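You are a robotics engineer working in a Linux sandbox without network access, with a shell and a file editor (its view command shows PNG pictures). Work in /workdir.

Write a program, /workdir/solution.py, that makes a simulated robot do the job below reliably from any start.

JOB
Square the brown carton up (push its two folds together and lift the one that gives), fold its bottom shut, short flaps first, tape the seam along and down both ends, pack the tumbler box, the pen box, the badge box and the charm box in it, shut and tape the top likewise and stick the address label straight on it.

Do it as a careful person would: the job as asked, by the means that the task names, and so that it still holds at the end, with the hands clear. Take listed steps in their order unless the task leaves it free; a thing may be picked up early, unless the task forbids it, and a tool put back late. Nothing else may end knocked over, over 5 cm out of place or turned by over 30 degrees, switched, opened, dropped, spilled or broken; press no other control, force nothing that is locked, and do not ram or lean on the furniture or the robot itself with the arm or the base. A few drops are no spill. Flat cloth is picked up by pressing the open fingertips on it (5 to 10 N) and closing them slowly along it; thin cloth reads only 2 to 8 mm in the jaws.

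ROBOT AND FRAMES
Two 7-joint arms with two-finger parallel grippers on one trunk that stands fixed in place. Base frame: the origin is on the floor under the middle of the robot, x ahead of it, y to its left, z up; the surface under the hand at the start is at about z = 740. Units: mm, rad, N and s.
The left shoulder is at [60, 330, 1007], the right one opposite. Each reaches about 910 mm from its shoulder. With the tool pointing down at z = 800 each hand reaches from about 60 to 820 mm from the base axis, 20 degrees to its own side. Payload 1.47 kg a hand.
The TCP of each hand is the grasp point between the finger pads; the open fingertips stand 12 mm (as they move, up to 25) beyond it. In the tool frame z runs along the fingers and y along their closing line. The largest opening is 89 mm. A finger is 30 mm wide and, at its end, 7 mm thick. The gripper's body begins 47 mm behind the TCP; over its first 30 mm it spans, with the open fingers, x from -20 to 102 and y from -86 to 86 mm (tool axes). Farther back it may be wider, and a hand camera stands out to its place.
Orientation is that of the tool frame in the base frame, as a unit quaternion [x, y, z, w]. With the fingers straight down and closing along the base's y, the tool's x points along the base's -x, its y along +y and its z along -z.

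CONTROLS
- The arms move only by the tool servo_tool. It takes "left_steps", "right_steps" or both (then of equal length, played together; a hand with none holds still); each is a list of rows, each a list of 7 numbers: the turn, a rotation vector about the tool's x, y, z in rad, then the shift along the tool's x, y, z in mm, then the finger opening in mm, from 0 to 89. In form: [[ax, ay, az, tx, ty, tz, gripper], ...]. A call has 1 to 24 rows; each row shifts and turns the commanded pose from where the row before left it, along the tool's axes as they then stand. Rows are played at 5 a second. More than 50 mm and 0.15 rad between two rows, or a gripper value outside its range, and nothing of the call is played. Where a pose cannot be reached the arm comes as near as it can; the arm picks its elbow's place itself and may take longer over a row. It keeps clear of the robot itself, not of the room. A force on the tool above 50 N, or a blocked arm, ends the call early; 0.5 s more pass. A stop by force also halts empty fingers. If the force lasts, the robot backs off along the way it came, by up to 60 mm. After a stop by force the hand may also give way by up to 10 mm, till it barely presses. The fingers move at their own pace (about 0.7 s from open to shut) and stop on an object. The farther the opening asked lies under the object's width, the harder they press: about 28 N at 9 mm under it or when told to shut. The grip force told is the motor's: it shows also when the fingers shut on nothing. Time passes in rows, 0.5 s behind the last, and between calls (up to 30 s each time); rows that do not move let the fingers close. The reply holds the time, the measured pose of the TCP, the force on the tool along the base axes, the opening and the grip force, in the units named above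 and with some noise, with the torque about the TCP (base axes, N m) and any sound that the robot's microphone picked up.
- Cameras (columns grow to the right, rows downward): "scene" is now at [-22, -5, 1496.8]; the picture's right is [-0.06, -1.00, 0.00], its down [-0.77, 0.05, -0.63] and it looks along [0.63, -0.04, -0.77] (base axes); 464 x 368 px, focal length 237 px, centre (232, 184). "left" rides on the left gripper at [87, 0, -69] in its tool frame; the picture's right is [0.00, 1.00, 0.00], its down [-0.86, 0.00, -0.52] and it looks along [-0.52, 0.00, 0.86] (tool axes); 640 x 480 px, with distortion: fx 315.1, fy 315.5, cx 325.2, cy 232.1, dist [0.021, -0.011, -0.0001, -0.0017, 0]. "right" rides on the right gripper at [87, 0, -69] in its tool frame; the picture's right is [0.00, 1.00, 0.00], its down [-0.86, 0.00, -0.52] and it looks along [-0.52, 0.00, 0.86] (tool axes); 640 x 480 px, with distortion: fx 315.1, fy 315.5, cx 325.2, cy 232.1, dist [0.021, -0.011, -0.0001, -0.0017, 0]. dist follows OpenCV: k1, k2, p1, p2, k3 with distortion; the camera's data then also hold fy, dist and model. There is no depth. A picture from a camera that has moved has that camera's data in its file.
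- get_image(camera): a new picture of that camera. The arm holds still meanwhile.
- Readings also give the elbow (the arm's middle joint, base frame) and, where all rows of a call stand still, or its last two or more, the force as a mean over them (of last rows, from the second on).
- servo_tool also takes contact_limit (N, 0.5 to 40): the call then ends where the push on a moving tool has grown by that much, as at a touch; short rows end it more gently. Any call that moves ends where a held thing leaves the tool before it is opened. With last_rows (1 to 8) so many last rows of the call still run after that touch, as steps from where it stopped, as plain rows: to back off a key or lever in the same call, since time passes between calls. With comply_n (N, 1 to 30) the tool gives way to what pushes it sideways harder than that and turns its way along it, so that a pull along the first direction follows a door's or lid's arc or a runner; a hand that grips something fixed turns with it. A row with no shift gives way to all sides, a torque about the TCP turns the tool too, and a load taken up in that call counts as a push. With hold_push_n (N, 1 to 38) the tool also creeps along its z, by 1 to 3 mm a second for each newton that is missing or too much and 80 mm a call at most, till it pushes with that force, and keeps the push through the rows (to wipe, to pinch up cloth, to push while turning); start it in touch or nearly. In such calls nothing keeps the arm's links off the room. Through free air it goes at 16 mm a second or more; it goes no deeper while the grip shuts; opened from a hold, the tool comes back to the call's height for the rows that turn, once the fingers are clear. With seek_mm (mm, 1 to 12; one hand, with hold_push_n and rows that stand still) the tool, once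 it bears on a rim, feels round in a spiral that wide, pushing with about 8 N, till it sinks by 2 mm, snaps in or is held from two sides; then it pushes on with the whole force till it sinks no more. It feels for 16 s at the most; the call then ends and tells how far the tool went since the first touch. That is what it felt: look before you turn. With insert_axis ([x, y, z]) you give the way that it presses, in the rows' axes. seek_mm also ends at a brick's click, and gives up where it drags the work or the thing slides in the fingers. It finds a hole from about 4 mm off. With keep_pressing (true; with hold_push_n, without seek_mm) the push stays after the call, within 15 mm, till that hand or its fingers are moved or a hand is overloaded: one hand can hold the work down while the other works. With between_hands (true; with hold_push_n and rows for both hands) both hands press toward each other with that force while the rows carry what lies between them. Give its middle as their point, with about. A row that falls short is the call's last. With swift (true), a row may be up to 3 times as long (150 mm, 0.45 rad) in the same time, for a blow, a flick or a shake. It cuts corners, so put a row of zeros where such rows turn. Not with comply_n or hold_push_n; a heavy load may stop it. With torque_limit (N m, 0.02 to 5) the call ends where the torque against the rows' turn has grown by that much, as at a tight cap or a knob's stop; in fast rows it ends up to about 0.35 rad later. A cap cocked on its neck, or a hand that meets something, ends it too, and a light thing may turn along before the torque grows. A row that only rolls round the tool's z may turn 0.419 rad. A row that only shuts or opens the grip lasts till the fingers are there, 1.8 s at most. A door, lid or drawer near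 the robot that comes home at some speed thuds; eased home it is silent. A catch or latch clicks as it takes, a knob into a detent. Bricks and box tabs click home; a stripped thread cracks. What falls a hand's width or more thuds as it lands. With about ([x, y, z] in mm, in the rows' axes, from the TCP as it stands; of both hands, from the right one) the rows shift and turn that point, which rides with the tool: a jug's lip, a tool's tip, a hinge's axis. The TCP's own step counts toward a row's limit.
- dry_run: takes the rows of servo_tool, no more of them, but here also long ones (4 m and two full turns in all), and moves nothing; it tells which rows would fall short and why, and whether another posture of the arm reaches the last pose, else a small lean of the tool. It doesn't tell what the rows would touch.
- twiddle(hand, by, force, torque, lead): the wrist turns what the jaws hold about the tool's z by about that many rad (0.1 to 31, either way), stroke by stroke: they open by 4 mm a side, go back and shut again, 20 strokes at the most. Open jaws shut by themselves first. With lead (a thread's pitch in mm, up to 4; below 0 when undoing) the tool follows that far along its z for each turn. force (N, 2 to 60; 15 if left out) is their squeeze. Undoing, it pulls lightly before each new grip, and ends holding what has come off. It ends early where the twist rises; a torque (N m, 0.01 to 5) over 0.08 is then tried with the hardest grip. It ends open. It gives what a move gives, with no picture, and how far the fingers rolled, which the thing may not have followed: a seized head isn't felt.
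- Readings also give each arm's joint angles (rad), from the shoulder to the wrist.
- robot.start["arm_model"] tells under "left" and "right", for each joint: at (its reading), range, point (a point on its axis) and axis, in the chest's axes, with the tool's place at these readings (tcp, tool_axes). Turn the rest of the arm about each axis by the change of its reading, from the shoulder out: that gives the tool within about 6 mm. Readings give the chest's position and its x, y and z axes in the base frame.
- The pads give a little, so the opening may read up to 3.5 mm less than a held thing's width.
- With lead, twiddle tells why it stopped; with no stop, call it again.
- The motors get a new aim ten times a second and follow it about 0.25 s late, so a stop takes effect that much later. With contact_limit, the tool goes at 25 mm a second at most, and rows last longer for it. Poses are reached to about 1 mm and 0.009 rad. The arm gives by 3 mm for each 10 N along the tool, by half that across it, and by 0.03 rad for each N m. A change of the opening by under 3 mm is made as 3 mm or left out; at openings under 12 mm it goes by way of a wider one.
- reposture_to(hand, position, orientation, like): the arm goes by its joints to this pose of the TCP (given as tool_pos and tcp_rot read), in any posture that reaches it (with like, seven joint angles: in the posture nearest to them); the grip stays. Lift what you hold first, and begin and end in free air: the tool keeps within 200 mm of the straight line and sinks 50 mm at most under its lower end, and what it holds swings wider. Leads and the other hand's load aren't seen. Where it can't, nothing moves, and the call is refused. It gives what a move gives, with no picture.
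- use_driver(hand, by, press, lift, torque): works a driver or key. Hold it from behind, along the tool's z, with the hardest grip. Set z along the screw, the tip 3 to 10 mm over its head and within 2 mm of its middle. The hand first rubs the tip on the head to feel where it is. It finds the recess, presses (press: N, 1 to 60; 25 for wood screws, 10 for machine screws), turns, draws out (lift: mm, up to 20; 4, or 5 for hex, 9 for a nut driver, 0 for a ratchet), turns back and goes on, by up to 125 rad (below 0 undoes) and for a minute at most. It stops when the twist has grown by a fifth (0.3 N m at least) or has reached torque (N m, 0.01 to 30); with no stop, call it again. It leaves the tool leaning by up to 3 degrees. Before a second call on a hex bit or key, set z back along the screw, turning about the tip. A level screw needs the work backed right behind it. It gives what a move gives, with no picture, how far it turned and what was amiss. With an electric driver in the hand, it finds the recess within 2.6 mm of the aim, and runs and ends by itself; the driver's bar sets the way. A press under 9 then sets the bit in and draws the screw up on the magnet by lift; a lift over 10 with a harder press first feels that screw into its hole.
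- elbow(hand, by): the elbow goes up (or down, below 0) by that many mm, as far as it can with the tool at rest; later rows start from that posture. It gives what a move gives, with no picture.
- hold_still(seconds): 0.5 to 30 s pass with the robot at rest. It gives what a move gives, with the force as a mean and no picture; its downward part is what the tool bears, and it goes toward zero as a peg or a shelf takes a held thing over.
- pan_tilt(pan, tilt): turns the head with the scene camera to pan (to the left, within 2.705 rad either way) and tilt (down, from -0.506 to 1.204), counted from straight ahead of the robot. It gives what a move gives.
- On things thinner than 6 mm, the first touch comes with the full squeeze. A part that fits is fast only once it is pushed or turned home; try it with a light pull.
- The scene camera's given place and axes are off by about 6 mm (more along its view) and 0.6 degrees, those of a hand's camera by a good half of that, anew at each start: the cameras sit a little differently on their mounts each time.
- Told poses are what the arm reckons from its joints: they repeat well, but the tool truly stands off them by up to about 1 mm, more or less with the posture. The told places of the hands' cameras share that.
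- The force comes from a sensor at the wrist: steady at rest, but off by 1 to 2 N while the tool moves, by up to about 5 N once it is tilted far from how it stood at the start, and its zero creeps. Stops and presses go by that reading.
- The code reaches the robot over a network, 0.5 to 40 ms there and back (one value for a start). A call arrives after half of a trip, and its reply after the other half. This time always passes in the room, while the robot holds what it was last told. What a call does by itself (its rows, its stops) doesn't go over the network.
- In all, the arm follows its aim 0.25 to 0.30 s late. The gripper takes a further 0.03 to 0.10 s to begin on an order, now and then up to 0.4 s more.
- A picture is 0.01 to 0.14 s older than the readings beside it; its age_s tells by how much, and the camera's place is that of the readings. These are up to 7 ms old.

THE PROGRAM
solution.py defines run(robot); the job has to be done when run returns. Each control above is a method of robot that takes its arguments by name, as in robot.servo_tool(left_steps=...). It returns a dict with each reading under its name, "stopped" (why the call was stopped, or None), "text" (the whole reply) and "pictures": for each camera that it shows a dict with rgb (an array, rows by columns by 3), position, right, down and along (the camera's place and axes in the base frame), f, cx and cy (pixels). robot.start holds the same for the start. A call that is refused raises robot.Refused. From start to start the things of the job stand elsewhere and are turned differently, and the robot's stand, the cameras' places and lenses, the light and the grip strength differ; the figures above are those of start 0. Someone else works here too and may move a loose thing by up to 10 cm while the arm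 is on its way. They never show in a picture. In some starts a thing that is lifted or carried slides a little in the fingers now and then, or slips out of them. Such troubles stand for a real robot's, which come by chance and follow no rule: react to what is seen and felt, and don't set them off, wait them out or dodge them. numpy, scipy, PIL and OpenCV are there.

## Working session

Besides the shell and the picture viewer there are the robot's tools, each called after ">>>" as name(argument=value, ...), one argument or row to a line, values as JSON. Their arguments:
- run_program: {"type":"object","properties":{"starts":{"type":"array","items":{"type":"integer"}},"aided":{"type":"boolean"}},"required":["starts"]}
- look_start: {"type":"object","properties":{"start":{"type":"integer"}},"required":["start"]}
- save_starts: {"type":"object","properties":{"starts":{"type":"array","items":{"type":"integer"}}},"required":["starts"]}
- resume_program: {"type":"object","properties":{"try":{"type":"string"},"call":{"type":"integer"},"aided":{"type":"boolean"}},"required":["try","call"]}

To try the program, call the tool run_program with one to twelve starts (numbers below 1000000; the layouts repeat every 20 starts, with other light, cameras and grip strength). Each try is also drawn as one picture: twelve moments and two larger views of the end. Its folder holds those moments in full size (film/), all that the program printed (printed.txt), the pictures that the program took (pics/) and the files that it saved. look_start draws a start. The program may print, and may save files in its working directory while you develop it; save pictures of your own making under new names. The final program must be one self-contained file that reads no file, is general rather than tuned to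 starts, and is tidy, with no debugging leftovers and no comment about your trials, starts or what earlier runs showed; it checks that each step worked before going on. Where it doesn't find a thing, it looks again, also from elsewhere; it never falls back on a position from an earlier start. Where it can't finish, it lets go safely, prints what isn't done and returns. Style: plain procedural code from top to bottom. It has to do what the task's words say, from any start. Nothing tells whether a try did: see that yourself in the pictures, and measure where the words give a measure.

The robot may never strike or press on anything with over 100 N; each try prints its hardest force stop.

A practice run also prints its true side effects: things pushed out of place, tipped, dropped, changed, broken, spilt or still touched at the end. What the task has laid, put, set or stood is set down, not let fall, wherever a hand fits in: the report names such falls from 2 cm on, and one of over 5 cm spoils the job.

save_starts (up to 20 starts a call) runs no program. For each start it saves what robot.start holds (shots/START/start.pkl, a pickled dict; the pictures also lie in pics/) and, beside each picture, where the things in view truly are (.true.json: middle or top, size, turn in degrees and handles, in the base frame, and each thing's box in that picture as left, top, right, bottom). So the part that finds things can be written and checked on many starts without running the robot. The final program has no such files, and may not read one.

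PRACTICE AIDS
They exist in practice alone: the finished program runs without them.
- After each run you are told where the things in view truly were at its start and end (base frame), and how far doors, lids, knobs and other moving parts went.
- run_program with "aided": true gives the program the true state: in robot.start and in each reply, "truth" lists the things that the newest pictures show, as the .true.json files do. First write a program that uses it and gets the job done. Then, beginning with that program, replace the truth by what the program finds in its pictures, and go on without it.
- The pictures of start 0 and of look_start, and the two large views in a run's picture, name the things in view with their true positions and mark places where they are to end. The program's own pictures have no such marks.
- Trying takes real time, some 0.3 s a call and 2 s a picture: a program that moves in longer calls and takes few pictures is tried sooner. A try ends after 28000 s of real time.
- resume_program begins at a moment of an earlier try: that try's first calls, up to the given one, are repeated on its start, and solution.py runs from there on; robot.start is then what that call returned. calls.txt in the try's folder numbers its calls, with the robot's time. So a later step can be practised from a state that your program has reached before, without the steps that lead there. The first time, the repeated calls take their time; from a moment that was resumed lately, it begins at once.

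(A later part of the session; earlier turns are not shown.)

View /workdir/tmp/a.png

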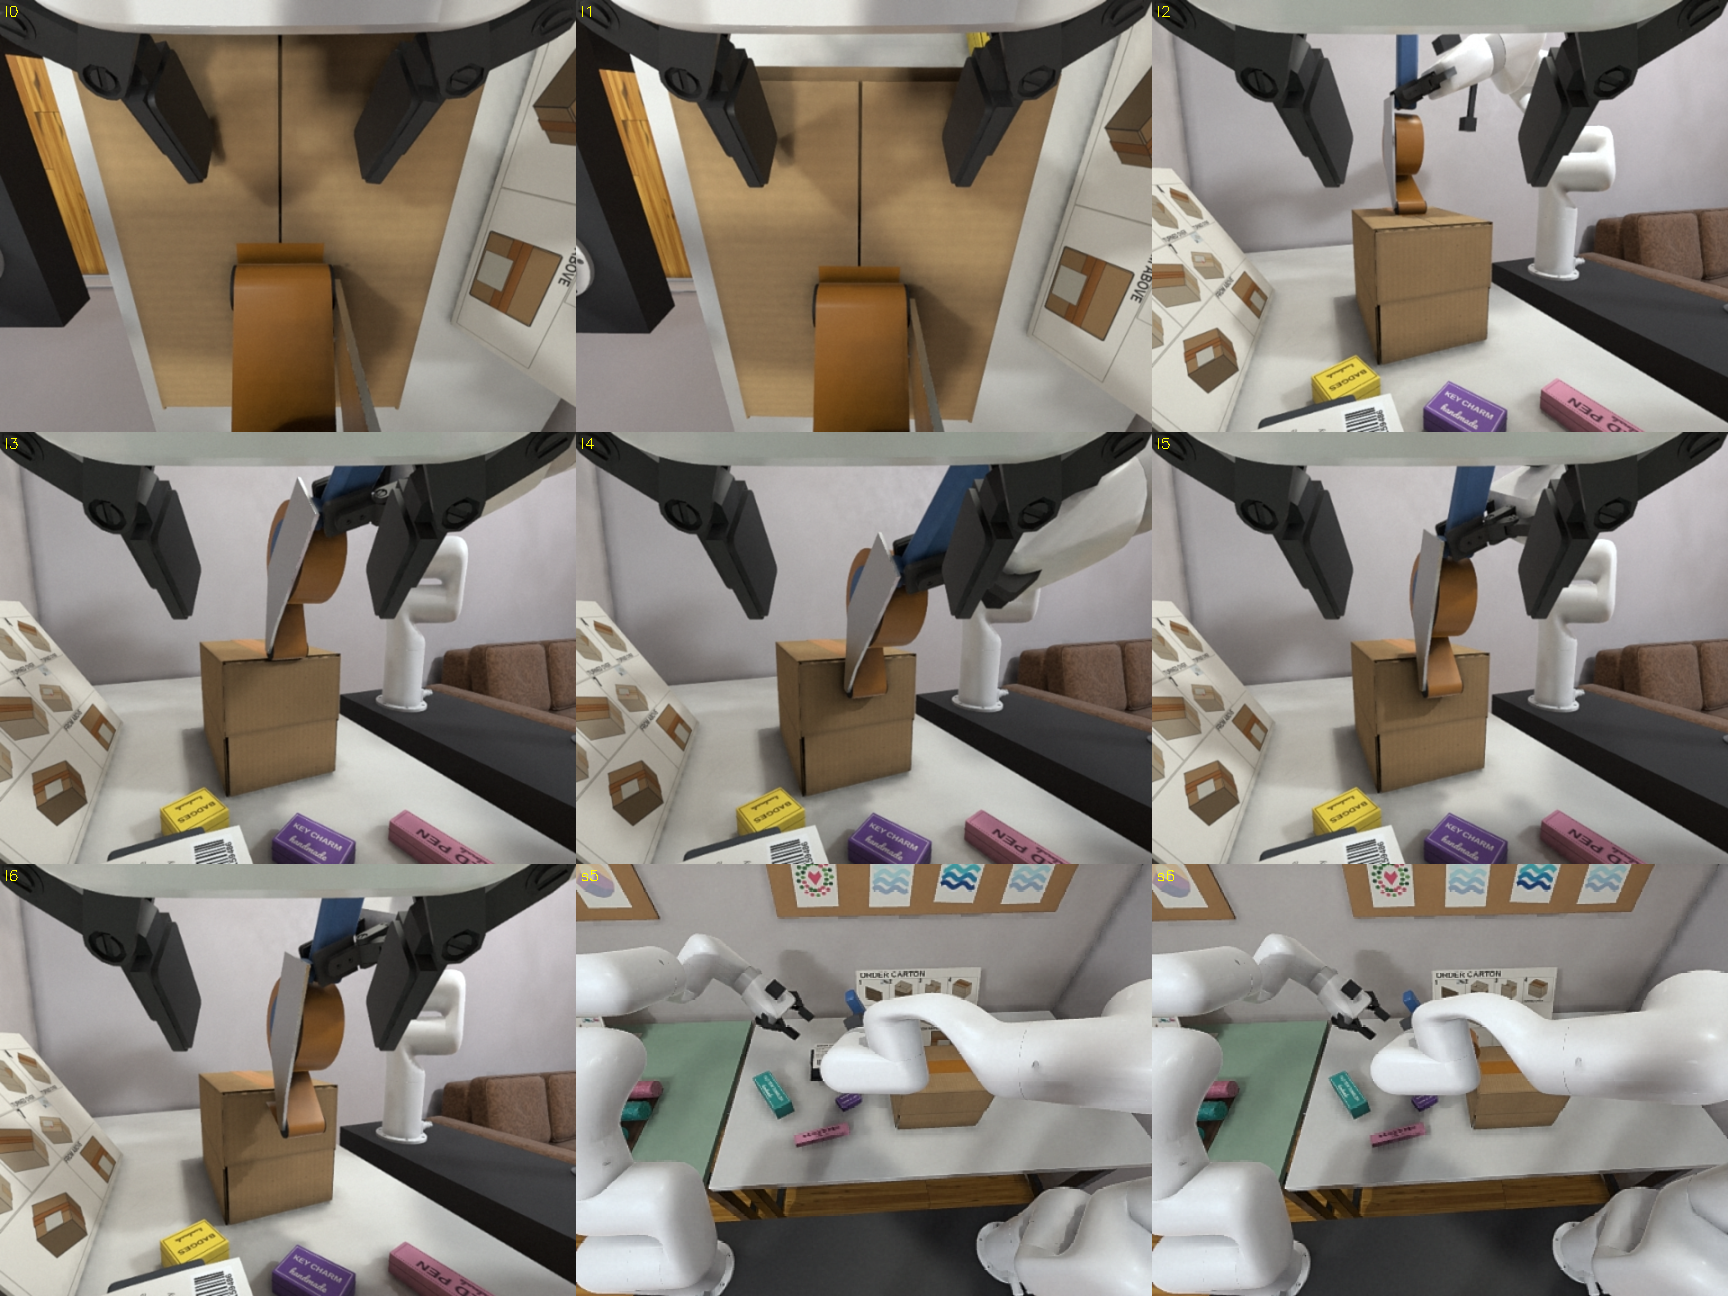

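```bash
cd /workdir; ls; ls dev runs | head -100; cat dev/lib.py
```

```text
__pycache__
dev
pics
runs
shots
solution.py
start0
tmp
dev:
base0.py
chk.sh
e1.py
e10.py
e11.py
e12.py
e13.py
e14.py
e15.py
e16.py
e2.py
e3.py
e4.py
e5.py
e6.py
e7.py
e8.py
e9.py
geo.py
k1.py
k2.py
k3.py
k4.py
kin.py
lib.py
maps.py
mont.py

runs:
002_start1
003_start0
004_start0
005_start0
006_start0
007_start0
008_start0
009_start0
010_start0
011_start0
012_start0
013_start0
014_start0
015_start0
016_start0
017_start0
018_start0
019_start0
020_start0
import numpy as np, cv2, json, pickle
from scipy.spatial.transform import Rotation as Rot
np.set_printoptions(precision=1, suppress=True, linewidth=200)
S = {}
HANDS = ('left', 'right')
X, Y, Z = np.eye(3)
def unit(v):
    v = np.asarray(v, float); return v / np.linalg.norm(v)
def turn(axis, deg):
    return Rot.from_rotvec(unit(axis) * np.radians(deg)).as_matrix()
def frame(z, x):
    z = unit(z); x = np.asarray(x, float); x = unit(x - z * (x @ z))
    return np.column_stack([x, np.cross(z, x), z])
def note(r):
    S.setdefault('r', {}).update(r)
    if 'truth' in r:
        for t in r['truth']: S.setdefault('T', {})[t['name'].replace('brown carton ', '')] = dict(t, at=S['r'].get('clock'))
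    return r
def begin(robot):
    S['robot'] = robot; note(robot.start); load_model(dict({'arm_model': MODEL, 'chest position': [0, 0, 1007]}, **robot.start))
    if 'left_tool_pos' not in robot.start: note(robot.hold_still(seconds=0.5))
    for h in HANDS: S['g' + h] = 89 if S['r'][h + '_width'] > 87 else (0 if S['r'][h + '_finger_force'] > 5 or S['r'][h + '_width'] < 2 else S['r'][h + '_width'])
def pose(h):
    r = S['r']
    return np.array(r[h + '_tool_pos'], float), Rot.from_quat(r[h + '_tcp_rot']).as_matrix()
def force(h): return np.array(S['r'][h + '_contact_force'], float)
def state(tag=''):
    r = S['r']
    print('[%s] t=%.1f' % (tag, r['clock']), ' | '.join('%s %s F%s w%.0f' % (h[0], pose(h)[0], force(h), r[h + '_width']) for h in HANDS), (r.get('stopped') or '')[:110])
def base(h, keep):
    return S['cmd' + h] if keep and 'cmd' + h in S else pose(h)
def go(left=None, right=None, step=45, ang=0.14, tag=None, keep=False, **kw):
    """left/right: a waypoint (p, R[, g]) or a list of them."""
    paths = {h: (w if isinstance(w, list) else [w]) for h, w in (('left', left), ('right', right)) if w is not None}
    cur = {h: base(h, keep) for h in paths}; dense = {h: [] for h in paths}
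    for i in range(len(next(iter(paths.values())))):
        n = 1; tgt = {}
        for h, w in paths.items():
            p = cur[h][0] if w[i][0] is None else np.asarray(w[i][0], float); R = cur[h][1] if w[i][1] is None else w[i][1]
            if len(w[i]) > 2 and w[i][2] is not None: S['g' + h] = w[i][2]
            rv = Rot.from_matrix(cur[h][1].T @ R).as_rotvec(); tgt[h] = (p, R, rv)
            n = max(n, int(np.ceil(np.linalg.norm(p - cur[h][0]) / step)), int(np.ceil(np.linalg.norm(rv) / ang)))
        for h in paths:
            p, R, rv = tgt[h]
            for k in range(1, n + 1):
                dense[h].append((cur[h][0] + (p - cur[h][0]) * k / n, cur[h][1] @ Rot.from_rotvec(rv * k / n).as_matrix(), S['g' + h]))
            cur[h] = (p, R)
    N = len(next(iter(dense.values()))); prev = {h: base(h, keep) for h in paths}
    for i in range(0, N, 24):
        args = {}
        for h in paths:
            p0, R0 = prev[h]; rows = []
            for p, R, g in dense[h][i:i + 24]:
                rows.append([float(v) for v in (*Rot.from_matrix(R0.T @ R).as_rotvec(), *(R0.T @ (p - p0)), g)]); p0, R0 = p, R
            args[h + '_steps'] = rows; prev[h] = (p0, R0)
        r = note(S['robot'].servo_tool(**args, **kw))
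        if r['stopped']: break
    for h in paths:
        S['cmd' + h] = pose(h) if r['stopped'] else cur[h]
        e = pose(h)[0] - cur[h][0]; a = np.degrees(Rot.from_matrix(pose(h)[1].T @ cur[h][1]).magnitude())
        if (np.linalg.norm(e) > 4 or a > 2) and not kw.get('contact_limit') and np.linalg.norm(force(h)) < 3:
            print('   short', h, e, round(a, 1), S['r'][h + '_joint angles'], r['text'].split('head pan')[-1][20:300].strip())
    if tag is not None or r['stopped']: state(tag or '')
    return r
CAM_AT = np.array([87, 0, -69.])
CAM_AXES = np.column_stack([[0, 1, 0], [-0.8554, 0, -0.518], [-0.518, 0, 0.8554]])
def cam_pose(target, dist, along, up):
    a = unit(along); d = np.asarray(up, float); d = unit(d - a * (d @ a))
    u, _, vt = np.linalg.svd(np.column_stack([np.cross(d, a), d, a]) @ CAM_AXES.T); R = u @ vt
    return np.asarray(target, float) - a * dist - R @ CAM_AT, R
def snap(cam, name=None):
    r = note(S['robot'].get_image(camera=cam)); c = r['pictures'][cam]
    if name:
        cv2.imwrite(name + '.png', c['rgb'][..., ::-1])
        json.dump({k: (v.tolist() if hasattr(v, 'tolist') else v) for k, v in c.items() if k != 'rgb'}, open(name + '.json', 'w'))
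    return c
def truth(tag=''):
    T = S.get('T', {}); now = S['r'].get('clock'); c = T.get('brown carton', {})
    print('   T', tag, c.get('centre'), c.get('yaw'), c.get('tilt'), '' if c.get('at') == now else '(old)', ' '.join('%s=%.4g' % (''.join(w[0] if w != 'back' else 'k' for w in n.split()), t['now']) for n, t in sorted(T.items()) if 'now' in t and t['at'] == now))
def arm_fk(h, q):
    """Tool place, tool axes, and each joint's point and axis, in the base frame."""
    m = S['model'][h]; R = np.eye(3); t = S['chest'].copy(); pts = []; axes = []
    for a, p, d in zip(m['axis'], m['point'], np.asarray(q) - m['at']):
        pts.append(R @ p + t); axes.append(R @ a)
        K = np.array([[0, -a[2], a[1]], [a[2], 0, -a[0]], [-a[1], a[0], 0]])
        Q = np.eye(3) + np.sin(d) * K + (1 - np.cos(d)) * K @ K
        t = t + R @ (p - Q @ p); R = R @ Q
    return R @ m['tcp'] + t, R @ m['tool_axes'], np.array(pts), np.array(axes)
def arm_ik(h, p, R, q, rest=None, its=60):
    """Joint angles for a pose, found from q, drawn toward rest; with the error that is left."""
    lim = S['model'][h]['range']; q = np.array(q, float)
    for i in range(its):
        p0, R0, pts, axes = arm_fk(h, q)
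        e = np.r_[(p - p0) / 300, Rot.from_matrix(R @ R0.T).as_rotvec()]
        if np.linalg.norm(e) < 1e-3 and (rest is None or i > its // 2): break
        J = np.vstack([np.cross(axes, p0 - pts).T / 300, axes.T])
        Ji = J.T @ np.linalg.inv(J @ J.T + 2e-3 * np.eye(6)); d = Ji @ e
        if rest is not None and i <= its // 2: d += (np.eye(7) - Ji @ J) @ (rest - q) * 0.3
        q = np.clip(q + d * min(1, 0.4 / max(1e-9, np.abs(d).max())), lim[:, 0], lim[:, 1])
    return q, np.linalg.norm(e) * 300
def load_model(start):
    S['chest'] = np.array(start['chest position'], float); S['model'] = {}
    for h, m in start['arm_model'].items():
        m = {k: np.array(v, float) for k, v in m.items()}
        m['axis'] /= np.linalg.norm(m['axis'], axis=1)[:, None]
        u, _, vt = np.linalg.svd(m['tool_axes'].T); m['tool_axes'] = u @ vt
        S['model'][h] = m
MODEL = {'left': {'at': [0.88122, -0.29025, -0.21293, 2.02947, -0.06178, 1.39591, -2.45481], 'range': [[-3.05433, 3.05433], [-2.02458, 2.05949], [-3.05433, 3.05433], [-0.05236, 3.15905], [-3.05433, 3.05433], [-1.65806, 3.10669], [-3.05433, 3.05433]], 'point': [[60.0, 330.0, 0.0], [60.0, 330.0, 0.0], [6.7, 394.7, 280.7], [46.5, 363.8, 295.4], [320.5, 144.9, 312.2], [320.5, 144.9, 312.2], [379.3, 96.6, 215.3]], 'axis': [[0.0, 0.0, -1.0], [0.7715, 0.6362, 0.0], [0.182, -0.2208, -0.9582], [0.6253, 0.778, -0.0605], [-0.761, 0.6251, 0.1734], [0.6348, 0.7727, 0.0004], [-0.0006, 0.0001, 1.0]], 'slides': [False, False, False, False, False, False, False], 'tcp': [379.4, 96.6, 65.5], 'tool_axes': [[-1.0, 0.001, -0.0006], [0.001, 1.0, -0.0001], [0.0006, -0.0001, -1.0]]}, 'right': {'at': [1.30062, -0.72431, -0.75695, 2.22198, -0.47456, 1.50011, -2.41938], 'range': [[-3.05433, 3.05433], [-2.02458, 2.05949], [-3.05433, 3.05433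], [-0.05236, 3.15905], [-3.05433, 3.05433], [-1.65806, 3.10669], [-3.05433, 3.05433]], 'point': [[60.0, -330.0, 0.0], [60.0, -330.0, 0.0], [8.2, -517.1, 219.4], [50.6, -499.2, 244.7], [334.1, -296.9, 289.2], [334.1, -296.9, 289.2], [391.2, -246.8, 192.2]], 'axis': [[0.0, 0.0, 1.0], [-0.9637, 0.2669, 0.0], [-0.1768, -0.6386, 0.7489], [-0.5634, 0.6896, 0.455], [0.7491, 0.6587, -0.0709], [-0.6604, 0.7509, -0.0009], [0.0005, -0.0008, -1.0]], 'slides': [False, False, False, False, False, False, False], 'tcp': [391.3, -246.9, 42.4], 'tool_axes': [[-1.0, 0.0009, -0.0005], [0.0009, 1.0, -0.0008], [0.0005, -0.0008, -1.0]]}}

REST = np.array([0.6, -0.3, -0.4, 2.0, -0.2, 1.3, 0.0])
def joints(h): return np.array(S['r'][h + '_joint angles'])
def best_posture(h, p, R):
    lim = S['model'][h]['range']; best = None
    for q5 in (-0.2, -1.5, 1.5):
        for q7 in (-2, 0, 2):
            q0 = REST.copy(); q0[4] = q5; q0[6] = q7
            q, err = arm_ik(h, np.asarray(p, float), R, q0, q0)
            margin = np.minimum(q - lim[:, 0], lim[:, 1] - q)
            cost = err + np.abs(q - REST)[:6].sum() + 10 * np.maximum(0, 0.4 - margin).sum()
            if best is None or cost < best[0]: best = (cost, q)
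    return best[1]
def reach(h, p, R, tag=None):
    q = best_posture(h, p, R)
    r = note(S['robot'].reposture_to(hand=h, position=[float(v) for v in p], orientation=[float(v) for v in Rot.from_matrix(R).as_quat()], like=[float(v) for v in q]))
    S['cmd' + h] = pose(h)
    print('   reach', h, np.round(q, 2).tolist(), S['r'][h + '_joint angles'], 't', r['clock'])
    if tag is not None or r['stopped']: state(tag or '')
def follow(h, path, seeds=None):
    """The joint angles at the first pose from which the whole path keeps farthest off the limits."""
    lim = S['model'][h]['range']; best = (-1e9, None)
    for q5 in (-1.5, -0.2, 1.5):
        for q7 in (-2, 0, 2):
            q0 = REST.copy(); q0[4] = q5; q0[6] = q7
            q, err = arm_ik(h, *path[0][:2], q0, q0, its=40)
            if err > 2: continue
            qs = [q]; worst = 0
            for w in path[1:]:
                q, err = arm_ik(h, w[0], w[1], q); qs.append(q); worst = max(worst, err)
            qs = np.array(qs); score = min(0.5, np.minimum(qs - lim[:, 0], lim[:, 1] - qs).min()) - worst - 0.03 * np.abs(qs[0] - REST)[:4].sum()
            if score > best[0]: best = (score, qs[0])
    return best
def reach_for(h, path, tag=None):
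    score, q = follow(h, path); p, R = path[0][:2]
    r = note(S['robot'].reposture_to(hand=h, position=[float(v) for v in p], orientation=[float(v) for v in Rot.from_matrix(R).as_quat()], like=[float(v) for v in q]))
    S['cmd' + h] = pose(h)
    print('   reach', h, 'score %.2f' % score, np.round(q, 2).tolist(), S['r'][h + '_joint angles'], 't', r['clock'])
    if tag is not None or r['stopped']: state(tag or '')
def jt(): print('   J', S['r']['left_joint angles'], S['r']['right_joint angles'])
def hold(s): return note(S['robot'].hold_still(seconds=s))
def rad(a): return np.radians(a)
def tip_pose(point, m, R, g=0):
    """The closed fingertips touch a face at point; m is the face's outward normal."""
    return np.asarray(point, float) + m * (15 * abs(m @ R[:, 0]) + 7 * abs(m @ R[:, 1])) - 25 * R[:, 2], R, g
def flap_pose(H, n, th, r, R, gap=0):
    d = np.cos(rad(th)) * Z - np.sin(rad(th)) * n; m = np.cos(rad(th)) * n + np.sin(rad(th)) * Z
    return tip_pose(H + r * d + (1.75 + gap) * m, m, R)
def pitched(n, p, x=None):
    z = -n * np.cos(rad(p)) - Z * np.sin(rad(p))
    return frame(z, Z * np.cos(rad(p)) - n * np.sin(rad(p)) if x is None else x)
def squeeze_pose(c, e, side, roll, pitch, half, g=45):
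    f = np.cross(e, Z); up = np.cos(rad(roll)) * Z + np.sin(rad(roll)) * f
    a = rad(pitch); z = -side * e * np.cos(a) - up * np.sin(a)
    R = frame(z, up)
    return c + side * e * half - 22.5 * z - 12 * R[:, 0] * np.sign(pitch), R, g
def tip_len(g): return np.interp(g, [0, 30, 45, 60, 75, 89], [25, 24.3, 23, 21, 17.5, 12])
def tip_pose(point, m, R, g=0):
    """The fingertips touch a face, their middle over point; m is the face's outward normal."""
    return np.asarray(point, float) + m * (15 * abs(m @ R[:, 0]) + (7 + g / 2) * abs(m @ R[:, 1])) - tip_len(g) * R[:, 2], R, g
def flap_pose(H, n, th, r, R, gap=0, g=0):
    d = np.cos(rad(th)) * Z - np.sin(rad(th)) * n; m = np.cos(rad(th)) * n + np.sin(rad(th)) * Z
    return tip_pose(H + r * d + (1.75 + gap) * m, m, R, g)
def two(ws, **kw): return go(left=[w['left'] for w in ws], right=[w['right'] for w in ws], **dict(dict(keep=True), **kw))
def carton():
    T = S['T']; c = (np.array(T['left wall']['centre']) + T['right wall']['centre']) / 2
    return c, turn(Z, T['brown carton']['yaw'] + 90) @ Y
def edge_pose(H, n, th, R, press=1.0, lift=0, g=0):
    """The fingertips bear down on the flap's upper edge."""
    d = np.cos(rad(th)) * Z - np.sin(rad(th)) * n; m = np.cos(rad(th)) * n + np.sin(rad(th)) * Z
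    depth = press * np.interp(th, [0, 3, 8, 20, 30, 45, 60, 90], [2.5, 5, 7, 7, 5, 3.2, 2.5, 2])
    return tip_pose(H + 85 * d + 1.75 * m + (lift - depth) * Z, Z, R, g)
GUN = dict(delta=30, u=-187, w=1.0)
def gun_hand(roller, u, v, g=0):
    w = np.cross(u, v); d = rad(GUN['delta'])
    return np.asarray(roller, float) + GUN['u'] * u + 33.5 * v + GUN['w'] * w, frame(-w * np.cos(d) + u * np.sin(d), u), g
def gun_pose(roller, t, alpha):
    a = rad(alpha); return gun_hand(roller, -np.cos(a) * t - np.sin(a) * Z, -np.sin(a) * t + np.cos(a) * Z)
def tq(h): return np.round(S['r'][h + '_torque'], 2).tolist()
def extra(r): return r['text'].split('head pan')[1].split('\n', 1)[1].strip()[:200] if '\n' in r['text'].split('head pan')[1] else ''
def corner_pose(point, R, g):
    return np.asarray(point, float) + 15 * R[:, 0] - tip_len(g) * R[:, 2], R, g
```

```bash
cd /workdir/dev; cat e14.py; echo ------; cat e15.py; echo ------; cat e16.py; cat chk.sh
```

```text
def run(robot):
    begin(robot); state('begin')
    c = np.array([485.5, -241, 876.]); e = Y; f = X
    RD = frame(-Z, f)
    hold_at = lambda z: (c + 35 * f + (z - c[2] + 12) * Z, RD, 89)
    RL = frame(-Z - 0.5 * e, f)
    L = lambda th, **k: edge_pose(c - 86.7 * f + 50.7 * Z + 90 * e, -f, th, RL, **k)
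    go(left=(pose('left')[0] + [-30, 30, 40], None, 0), right=(pose('right')[0] + 50 * Z, None))
    reach_for('right', [hold_at(1060), hold_at(925)])
    reach_for('left', [L(0, lift=60)] + [L(t) for t in (0, 45, 90)])
    go(right=hold_at(975), left=L(0, lift=15), tag='over')
    go(right=hold_at(918), keep=True, step=8, tag='hold'); truth()
    for t in (0, 3, 8, 14, 20, 30, 45, 60, 75, 90):
        go(left=L(t), keep=True, step=8, tag='long %d' % t); truth()
        if np.linalg.norm(force('left')) > 30: return
    jt(); snap('scene', 's1')
    go(right=hold_at(1040), keep=True, step=20, tag='up'); truth()
    RR = frame(-Z + 0.2 * e, f)
    Rf = lambda th, **k: edge_pose(c + 86.7 * f + 50.7 * Z - 40 * e, f, th, RR, **k)
    go(right=Rf(0, lift=25), tag='out'); jt()
    go(left=[L(t, lift=6) for t in (80, 65, 50, 40)] + [L(40, lift=50)], keep=True, step=10, tag='released'); truth()
    go(right=Rf(0, lift=8), keep=True)
    for t in (0, 3, 8, 14, 20, 30, 45, 60, 75, 90):
        go(right=Rf(t), keep=True, step=8, tag='long %d' % t); truth()
        if np.linalg.norm(force('right')) > 30: return
    jt(); snap('scene', 's2'); hold(6); state('held')
    go(right=[Rf(t, lift=6) for t in (80, 65, 50, 40)] + [Rf(40, lift=60)], keep=True, step=10, tag='released'); truth()
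    p, R = pose('right'); go(right=(p + [0, -200, 40], R))
    RB = pitched(e, 60)
    c, e = carton()
    B = lambda z: tip_pose(c + 65 * e + (z - c[2]) * Z, Z, RB, 76)
    go(left=B(1010), tag='bridge'); jt()
    for z in (975, 955, 940, 932, 928, 925, 922):
        go(left=B(z), keep=True, step=7, tag='bridge %d' % z); truth()
        if np.linalg.norm(force('left')) > 18: break
    snap('scene', 's3'); snap('left', 'l3')
------
def run(robot):
    begin(robot); state('begin')
    c = np.array([485.7, -241, 928.5]); t = Y
    p, R = pose('left'); corner = p + tip_len(77) * R[:, 2] - 15 * R[:, 0]; corner[2] = 914
    S['cmdleft'] = corner_pose(corner + 8 * Z, R, 76)[:2]; S['gleft'] = 76
    go(left=[corner_pose(corner, pitched(Y, a), 76) for a in (60, 52, 44, 35)], keep=True, ang=0.08, tag='lean'); snap('left', 'l0'); truth()
    u = turn(Z, 10) @ X; v = np.cross(Z, u); roller = np.array([474, -591, 771.5]) + 141.5 * u - 50.5 * v
    G = lambda dz, g: gun_hand(roller + dz * Z, u, v, g)
    reach('right', *G(130, 0)[:2])
    go(right=G(130, 50)); go(right=G(0, 50), step=30, tag='down')
    go(right=G(0, 0), tag='grip'); print(S['r']['right_width'], S['r']['right_finger_force']); snap('right', 'r0')
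    go(right=[G(40, 0), G(200, 0), gun_pose(c - 240 * t + 60 * Z, t, 82)], step=30, tag='turned'); jt()
    snap('right', 'r1'); snap('left', 'l1'); snap('scene', 's1'); print(S['T']['blue tape gun'], tq('right'))
    go(right=gun_pose(c - 155 * t - 45 * Z, t, 84), step=25, tag='near'); jt(); hold(0.5); state('still'); print(tq('right')); snap('left', 'l2'); snap('scene', 's2'); print(S['T']['blue tape gun'])
    for s in (-145, -140, -136, -132, -128, -124):
        r = go(right=gun_pose(c + s * t - 45 * Z, t, 84), keep=True, tag='in %d' % s); print(tq('right'), extra(r))
        if force('right')[1] < -4: break
    for dz in (-35, -20, -5):
        r = go(right=gun_pose(c + s * t + dz * Z, t, 84), keep=True, step=5, tag='up %d' % dz); print(tq('right'), extra(r)); truth()
    snap('left', 'l3')
    for ds, dz in ((-126, 3), (-120, 6), (-110, 6), (-95, 6), (-75, 6)):
        r = go(right=gun_pose(c + max(s, ds) * t + dz * Z, t, 84), keep=True, step=5, tag='over %d' % ds); print(tq('right'), extra(r)); truth()
    snap('left', 'l4'); snap('scene', 's4'); print(list(S['T']))
------
def run(robot):
    begin(robot); state('begin')
    c = np.array([485.7, -241, 928.5]); t = Y
    S['cmdright'] = gun_pose(c - 75 * t + 6 * Z, t, 84)[:2]; S['gright'] = 0; S['gleft'] = 76
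    def roll(s, dz, a, step=8):
        r = go(right=gun_pose(c + s * t + dz * Z, t, a), keep=True, step=step, ang=0.06, tag='s %d dz %d a %d' % (s, dz, a)); print('     ', tq('right'), extra(r))
    for s in (-50, -25, 0): roll(s, 6, 84)
    snap('left', 'l0')
    p, R = pose('left'); go(left=[(p + [0, 0, 12], R), (p + [0, 60, 40], R)], step=10, tag='left off'); snap('left', 'l1')
    go(left=cam_pose(c + 110 * t, 390, [-0.38, -0.9, -0.15], Z), tag='left away'); jt(); snap('left', 'l2')
    for s, a in ((30, 74), (60, 64), (90, 54), (110, 44), (122, 40)): roll(s, 6, a)
    snap('left', 'l3'); snap('scene', 's3')
    for s, dz in ((128, 5), (132, 0), (134, -6), (134, -15), (134, -30), (134, -45)): roll(s, dz, 40, 5)
    snap('left', 'l4'); snap('scene', 's4')
    for a in (46, 52, 58, 64): roll(134, -45, a)
    snap('left', 'l5'); snap('scene', 's5')
    for s in (140, 150, 170): roll(s, -45, 64, 5)
    snap('left', 'l6'); snap('scene', 's6')
#!/bin/bash
# builds solution.py from lib + given files and checks it for simple slips
cd /workdir/dev; cat "$@" > ../solution.py; python3 -m pyflakes ../solution.py 2>/dev/null | grep -v 'imported but\|never used' ; python3 -m py_compile ../solution.py; date
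```

```bash
cd /workdir; ls runs/020_start0 runs/019_start0; cat runs/020_start0/printed.txt | cut -c1-260; cat dev/mont.py; cat dev/e12.py; cat dev/e7.py; cat dev/e10.py
```

```text
runs/019_start0:
calls.txt
film
film.png
l0.json
l0.png
l1.json
l1.png
l2.json
l2.png
l3.json
l3.png
l4.json
l4.png
pics
printed.txt
r0.json
r0.png
r1.json
r1.png
s1.json
s1.png
s2.json
s2.png
s4.json
s4.png
solution.py

runs/020_start0:
calls.txt
film
film.png
l0.json
l0.png
l1.json
l1.png
l2.json
l2.png
l3.json
l3.png
l4.json
l4.png
l5.json
l5.png
l6.json
l6.png
pics
printed.txt
s3.json
s3.png
s4.json
s4.png
s5.json
s5.png
s6.json
s6.png
solution.py
[begin] t=234.5 l [ 487.8 -160.5  948.7] F[ 0.4 -2.  15.8] w78 | r [ 484.5 -329.1 1129.8] F[-1.4 -1.6  4.7] w22 
[s -50 dz 6 a 84] t=235.9 l [ 487.8 -160.5  948.7] F[ 0.4 -2.1 15.7] w78 | r [ 484.2 -304.4 1129.8] F[-0.5 -1.8  4.6] w22 
      [0.07, -0.01, 0.12] heard: rip
[s -25 dz 6 a 84] t=237.2 l [ 487.8 -160.5  948.7] F[ 0.4 -2.  15.7] w78 | r [ 484.4 -278.9 1129.8] F[-1.1 -2.1  6.7] w22 
      [0.05, 0.03, 0.11] heard: rip
[s 0 dz 6 a 84] t=238.6 l [ 487.8 -160.5  948.7] F[ 0.2 -2.  15.7] w78 | r [ 484.8 -254.2 1129.8] F[-0.7 -1.8  6. ] w22 
      [0.08, 0.02, 0.12] heard: rip
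   short left [ -1.5 -42.4 -34.3] 1.1 [0.211, 0.349, 0.534, 1.943, 1.204, 0.572, -1.855] 83]
stopped in row 4 (left hand): the held thing left the tool; the commanded pose is now the measured one
[left off] t=240.4 l [ 486.3 -142.9  954.4] F[-0.2 -0.1  0.2] w76 | r [ 485.1 -253.7 1129.7] F[-0.9 -0.7 -2.8] w22 stopped in row 4 (left hand): the held thing left the tool; the commanded pose is now the measured one
[left away] t=245.2 l [ 592.9  123.5 1010.2] F[-0.4  0.3  0. ] w76 | r [ 485.4 -254.1 1129.6] F[-1.  -1.  -4.1] w22 
   J [0.023, 0.506, 0.038, 1.408, 0.787, 1.595, 1.103] [0.764, -0.833, -0.435, 2.608, -1.335, 0.613, -2.021]
   short right [0.4 1.3 5.9] 0.5 [0.801, -0.654, -0.234, 2.517, -1.311, 0.766, -1.962] 83]
[s 30 dz 6 a 74] t=247.4 l [ 593.2  123.9 1010.5] F[-0.3  0.1  0.4] w76 | r [ 485.1 -190.4 1129.4] F[-1.  -0.9 -2.1] w22 
      [0.13, -0.09, 0.11] 
   short right [-0.6  0.8  5.6] 0.4 [0.836, -0.456, -0.073, 2.393, -1.29, 0.932, -1.948] 83]
heard: rip
[s 60 dz 6 a 64] t=249.7 l [ 593.2  124.  1010.5] F[-0.2  0.   0.4] w76 | r [ 484.1 -128.3 1122.9] F[-1.2 -0.5 -0.6] w22 
      [0.11, -0.06, 0.12] heard: rip
   short right [-0.7  1.1  6.1] 0.5 [0.867, -0.232, 0.056, 2.234, -1.286, 1.115, -1.962] 83]
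heard: rip, rip
[s 90 dz 6 a 54] t=251.8 l [ 593.1  123.9 1010.5] F[-0.3  0.2  0.2] w76 | r [ 484.   -67.1 1111.6] F[-1.2 -0.9 -1.6] w22 
      [0.06, -0.03, 0.12] heard: rip, rip
   short right [-0.9  0.9  6.2] 0.6 [0.902, -0.033, 0.136, 2.093, -1.316, 1.279, -2.012] 83]
[s 110 dz 6 a 44] t=253.8 l [ 593.2  123.8 1010.5] F[-0.2  0.   0.3] w76 | r [ 483.8  -18.9 1094.7] F[-1.  -0.9 -2.4] w22 
      [0.05, -0.07, 0.14] 
[s 122 dz 6 a 40] t=255.0 l [ 593.2  123.8 1010.5] F[-0.2  0.1  0.2] w76 | r [ 483.6    3.9 1086.4] F[-0.7 -0.8 -3.9] w22 
      [0.3, -0.01, 0.15] 
[s 128 dz 5 a 40] t=256.0 l [ 593.2  123.9 1010.5] F[-0.2  0.1  0.3] w76 | r [ 483.9    9.2 1085.4] F[-0.7 -0.8 -4. ] w22 
      [0.3, -0.04, 0.13] 
[s 132 dz 0 a 40] t=256.9 l [ 593.2  123.9 1010.4] F[-0.2  0.1  0.3] w76 | r [ 483.6   13.8 1081. ] F[-0.8 -0.8 -4.2] w22 
      [0.29, -0.05, 0.14] 
[s 134 dz -6 a 40] t=257.9 l [ 593.2  123.9 1010.5] F[-0.3  0.1  0.3] w76 | r [ 483.3   15.7 1073.9] F[-0.9 -0.9 -4. ] w22 
      [0.3, -0.01, 0.15] 
[s 134 dz -15 a 40] t=258.9 l [ 593.2  123.9 1010.4] F[-0.3  0.1  0.3] w76 | r [ 483.6   16.  1065.5] F[-0.8 -0.5 -4. ] w22 
      [0.33, -0.03, 0.13] 
[s 134 dz -30 a 40] t=260.0 l [ 593.2  123.9 1010.4] F[-0.3  0.   0.3] w76 | r [ 483.5   15.1 1051. ] F[-0.8 -0.3 -4. ] w22 
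      [0.36, -0.03, 0.12] 
[s 134 dz -45 a 40] t=261.2 l [ 593.2  123.9 1010.4] F[-0.2  0.   0.3] w76 | r [ 483.4   15.2 1035.6] F[-0.8 -0.4 -3.9] w22 
      [0.35, 0.0, 0.13] 
[s 134 dz -45 a 46] t=262.4 l [ 593.3  123.9 1010.4] F[-0.4  0.2  0.3] w76 | r [ 483.3   -0.6 1047. ] F[-0.4 -0.6 -4. ] w22 
      [0.28, 0.0, 0.07] 
[s 134 dz -45 a 52] t=263.6 l [ 593.2  123.9 1010.4] F[-0.3  0.2  0.1] w76 | r [ 483.5  -18.  1058.2] F[-0.8 -0.1 -3.9] w22 
      [0.32, -0.03, 0.09] 
[s 134 dz -45 a 58] t=264.9 l [ 593.3  123.9 1010.4] F[-0.2  0.1  0.3] w76 | r [ 483.6  -35.  1065.9] F[-1.1 -0.3 -4.5] w22 
      [0.24, -0.06, 0.08] 
[s 134 dz -45 a 64] t=266.1 l [ 593.3  123.9 1010.4] F[-0.2  0.   0.1] w76 | r [ 484.4  -54.9 1072.8] F[-0.9 -0.6 -4.2] w22 
      [0.23, -0.06, 0.09] 
[s 140 dz -45 a 64] t=267.1 l [ 593.2  123.9 1010.4] F[-0.4 -0.1  0. ] w76 | r [ 484.1  -48.  1072.5] F[-0.8 -0.7 -4.1] w22 
      [0.24, -0.05, 0.11] 
[s 150 dz -45 a 64] t=268.1 l [ 593.2  123.9 1010.4] F[-0.2  0.   0.2] w76 | r [ 483.8  -38.1 1072.7] F[-0.6 -0.8 -4.2] w22 
      [0.25, -0.04, 0.12] 
[s 170 dz -45 a 64] t=269.6 l [ 593.2  123.9 1010.4] F[-0.2  0.1  0.1] w76 | r [ 483.3  -18.2 1073.1] F[-0.7 -0.7 -3.9] w22 
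      [0.26, -0.02, 0.12] 
import sys,cv2,numpy as np,os
# usage: mont.py out cols scale flip files...
out,cols,sc,flip=sys.argv[1],int(sys.argv[2]),float(sys.argv[3]),int(sys.argv[4])
ims=[]
for f in sys.argv[5:]:
    a=cv2.imread(f)
    if flip and a.shape[1]==640: a=a[::-1,::-1].copy()
    a=cv2.resize(a,(int(640*sc),int(480*sc)),interpolation=cv2.INTER_CUBIC if sc>1 else cv2.INTER_AREA)
    cv2.putText(a,os.path.basename(f)[:-4],(4,16),0,0.5,(0,255,255),1)
    ims.append(a)
while len(ims)%cols: ims.append(np.zeros_like(ims[0]))
cv2.imwrite(out,np.vstack([np.hstack(ims[i:i+cols]) for i in range(0,len(ims),cols)]))
def run(robot):
    begin(robot); state('begin')
    P = lambda c, roll, half: dict(left=squeeze_pose(c, Y, 1, roll, 25, half), right=squeeze_pose(c, Y, -1, roll, 25, half))
    for h in HANDS: S['cmd' + h] = P(np.array([440, -334, 910.]), 60, 115)[h][:2]; S['g' + h] = 45
    c2 = np.array([505, -240, 876.])
    two([P(c2 + 34 * Z, 60, 115)], step=20, tag='carried'); truth()
    two([P(c2 + 4 * Z, 60, 115), P(c2, 60, 118)], step=8, tag='down'); truth()
    two([P(c2, 60, 126)], step=3, tag='let go')
    two([P(c2 + 10 * Z, 60, 170)], step=20, tag='away'); snap('scene'); truth()
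    c, e = carton(); f = np.cross(e, Z); print(c, e)
    def short(side, th, gap=0, r=55):
        n = side * e; return flap_pose(c + 121.7 * n + 47 * Z, n, th, r, pitched(n, np.interp(th, [0, 90, 135], [30, 50, 62])), gap, 50)
    def both(ths, gap=0, **kw): return two([dict(left=short(1, t, gap), right=short(-1, t, gap)) for t in ths], **kw)
    both([0], 50); jt()
    both([0], 5)
    for t in (10, 30, 50, 70, 90, 110):
        both([t - 10, t], step=12, tag='fold %d' % t); truth()
        if np.linalg.norm(force('right')) > 15: return
    jt(); snap('scene', 's0')
    hold(12); state('held'); truth()
    both([100, 90, 80, 70, 60, 50], 3, step=12, tag='back'); truth()
    both([40], 100); snap('scene', 's1'); snap('left', 'l1'); truth()
    c, e = carton(); f = np.cross(e, Z); print(c, e)
    def long(side, th, gap=0, r=55, s=0):
        n = side * f
        R = frame(-Z - 0.3 * n + side * 0.4 * e, X)
        return flap_pose(c + 86.7 * n + 50.7 * Z + s * e, n, th, r, R, gap)
    for h, side in (('left', -1), ('right', 1)):
        p, R, g = long(side, 0, 25)
        reach_for(h, [(p + 70 * Z, R)] + [long(side, t) for t in (0, 45, 90)])
    def both(ths, gap=0, **kw): return two([dict(left=long(-1, t, gap), right=long(1, t, gap)) for t in ths], **kw)
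    both([0], 25, tag='long'); jt()
    for t in (0, 5, 10, 15, 20, 25, 30, 40, 50, 60, 70, 80, 90):
        both([t], step=12, tag='long %d' % t); truth()
        if np.linalg.norm(force('right')) > 18: break
    snap('scene', 's2'); snap('left', 'l2'); snap('right', 'r2')
def run(robot):
    begin(robot); state('begin')
    RD = frame(-Z, X)
    S['cmdleft'] = (np.array([440, -32, 767.4]), RD); S['cmdright'] = (np.array([440, -458, 766.4]), RD)
    yA0 = -37.
    def yA(th): return yA0 - 170 * (1 - np.cos(np.radians(min(th, 90))))
    def right(th, pre, down=0):
        t = np.radians(th); yB = yA(th) - 240
        g = np.radians(np.clip((th - 20) * 0.6, 0, 38)); R = frame([0, -np.sin(g), -np.cos(g)], X)
        inner = np.array([0, np.cos(g), -np.sin(g)])
        corner = np.array([440, yB - 170 * np.cos(t) - 3.5 * np.sin(t) + pre, 743.5 + 170 * np.sin(t) + 1.5 - down])
        return (corner - 12 * inner - 15.5 * R[:, 2], R, 0)
    def left(th, pre):
        g = np.radians(np.clip(th - 25, 0, 48)); R = frame([0, -np.sin(g), -np.cos(g)], X)
        h = 2.4 + 14 * np.sin(g)
        edge = np.array([440, yA(th) - pre + (3.5 / np.sin(np.radians(th)) - max(0, h - 3.5) / np.tan(np.radians(th)) if th > 25 else 0), 740 + h])
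        inner = np.array([0, -np.cos(g), np.sin(g)])
        return (edge - 7 * inner - 25 * R[:, 2], R, 0)
    for seq in ([(2, 8), (2.5, 16), (3.5, 16), (5, 15), (7, 13)], [(10, 10), (14, 7), (20, 5)], [(30, 4), (40, 4), (50, 4), (60, 4)], [(70, 3), (80, 3), (90, 3)]):
        r = go(left=[left(*a) for a in seq], right=[right(*a) for a in seq], step=4 if seq[0][0] < 10 else 12, keep=True, tag=str(seq[-1])); snap('scene'); truth()
    go(right=right(90, 3, 3), keep=True, tag='down'); snap('scene', 's0'); truth()
    p, R = pose('left'); go(left=[(p + [0, 60, 60], R), (p + [0, 200, 200], R)], tag='left away'); snap('left', 'l0'); truth()
    for seq in ([(100, 2, 3), (110, 1, 3)], [(120, 1, 3), (130, 0, 3)], [(140, 0, 2), (150, 0, 2)], [(145, 0, 0), (140, 0, 0)], [(135, 0, 0), (130, 0, 0)], [(125, 0, 0), (120, 0, 0)], [(115, 0, 0), (110, 0, 0)], [(105, 0, 0), (100, 0, 0)], [(95, 0, 0), (90, 0, 0)]):
        r = go(right=[right(*a) for a in seq], step=10, keep=True, tag=str(seq[-1])); truth()
    snap('left', 'l3'); snap('scene', 's3'); truth()
def squeeze_pose(c, e, side, roll, pitch, half, g=45):
    f = np.cross(e, Z); up = np.cos(np.radians(roll)) * Z + np.sin(np.radians(roll)) * f
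    a = np.radians(pitch); z = -side * e * np.cos(a) - up * np.sin(a)
    R = frame(z, up)
    return c + side * e * half - 22.5 * z - 12 * R[:, 0] * np.sign(pitch), R, g
def run(robot):
    begin(robot); state('begin')
    def right(th, pre, down=0, yB=-449):
        t = np.radians(th)
        g = np.radians(np.clip((th - 20) * 0.6, 0, 38)); R = frame([0, -np.sin(g), -np.cos(g)], X)
        inner = np.array([0, np.cos(g), -np.sin(g)])
        corner = np.array([440, yB - 170 * np.cos(t) - 3.5 * np.sin(t) + pre, 743.5 + 170 * np.sin(t) + 1.5 - down])
        return (corner - 12 * inner - 15.5 * R[:, 2], R, 0)
    S['cmdright'] = right(129, 2, 3)[:2]
    hold(10)
    for th in (115, 100, 90, 80):
        go(right=right(th, -2, -2), step=12, keep=True); truth('%d F=%s' % (th, force('right')))
    p, R = pose('right'); go(right=(p + [0, -60, 30], R)); snap('scene'); truth('rest')
    c = np.array(S['T']['brown carton']['centre'], float); print(c)
    c = np.array([c[0], c[1], 850.])
    P = lambda c, roll, half: dict(left=squeeze_pose(c, Y, 1, roll, 25, half), right=squeeze_pose(c, Y, -1, roll, 25, half))
    for h in HANDS:
        reach_for(h, [P(c + 30 * Z, -30, 190)[h]] + [P(c, r, 118)[h] for r in (-30, 0, 30, 60)])
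    go(**P(c, -30, 135), tag='near'); jt(); snap('scene', 's0')
    for half in (124, 121, 118, 115):
        go(**P(c, -30, half), keep=True, step=4, tag='half %d' % half); truth()
    snap('left', 'l0')
    go(**P(c + 60 * Z, -30, 115), keep=True, step=12, tag='lifted'); truth()
    W = [P(c + 60 * Z, r, 115) for r in (-15, 0, 15, 30, 45, 60)]
    go(left=[w['left'] for w in W], right=[w['right'] for w in W], keep=True, ang=0.1, tag='turned'); jt(); snap('scene', 's1'); truth()
    print({k: v.get('centre') for k, v in S['T'].items()})
    c2 = np.array([c[0], c[1], 876.])
    for dz in (6, 2, 0, -2):
        go(**P(c2 + dz * Z, 60, 115), keep=True, step=8, tag='down %d' % dz); truth()
    go(**P(c2 - 2 * Z, 60, 124), keep=True, step=3, tag='let go')
    go(**P(c2 + 10 * Z, 60, 170), keep=True, step=20, tag='away'); snap('scene', 's2'); snap('left', 'l2'); snap('right', 'r2'); truth()
    print({k: v.get('centre') for k, v in S['T'].items()})
```

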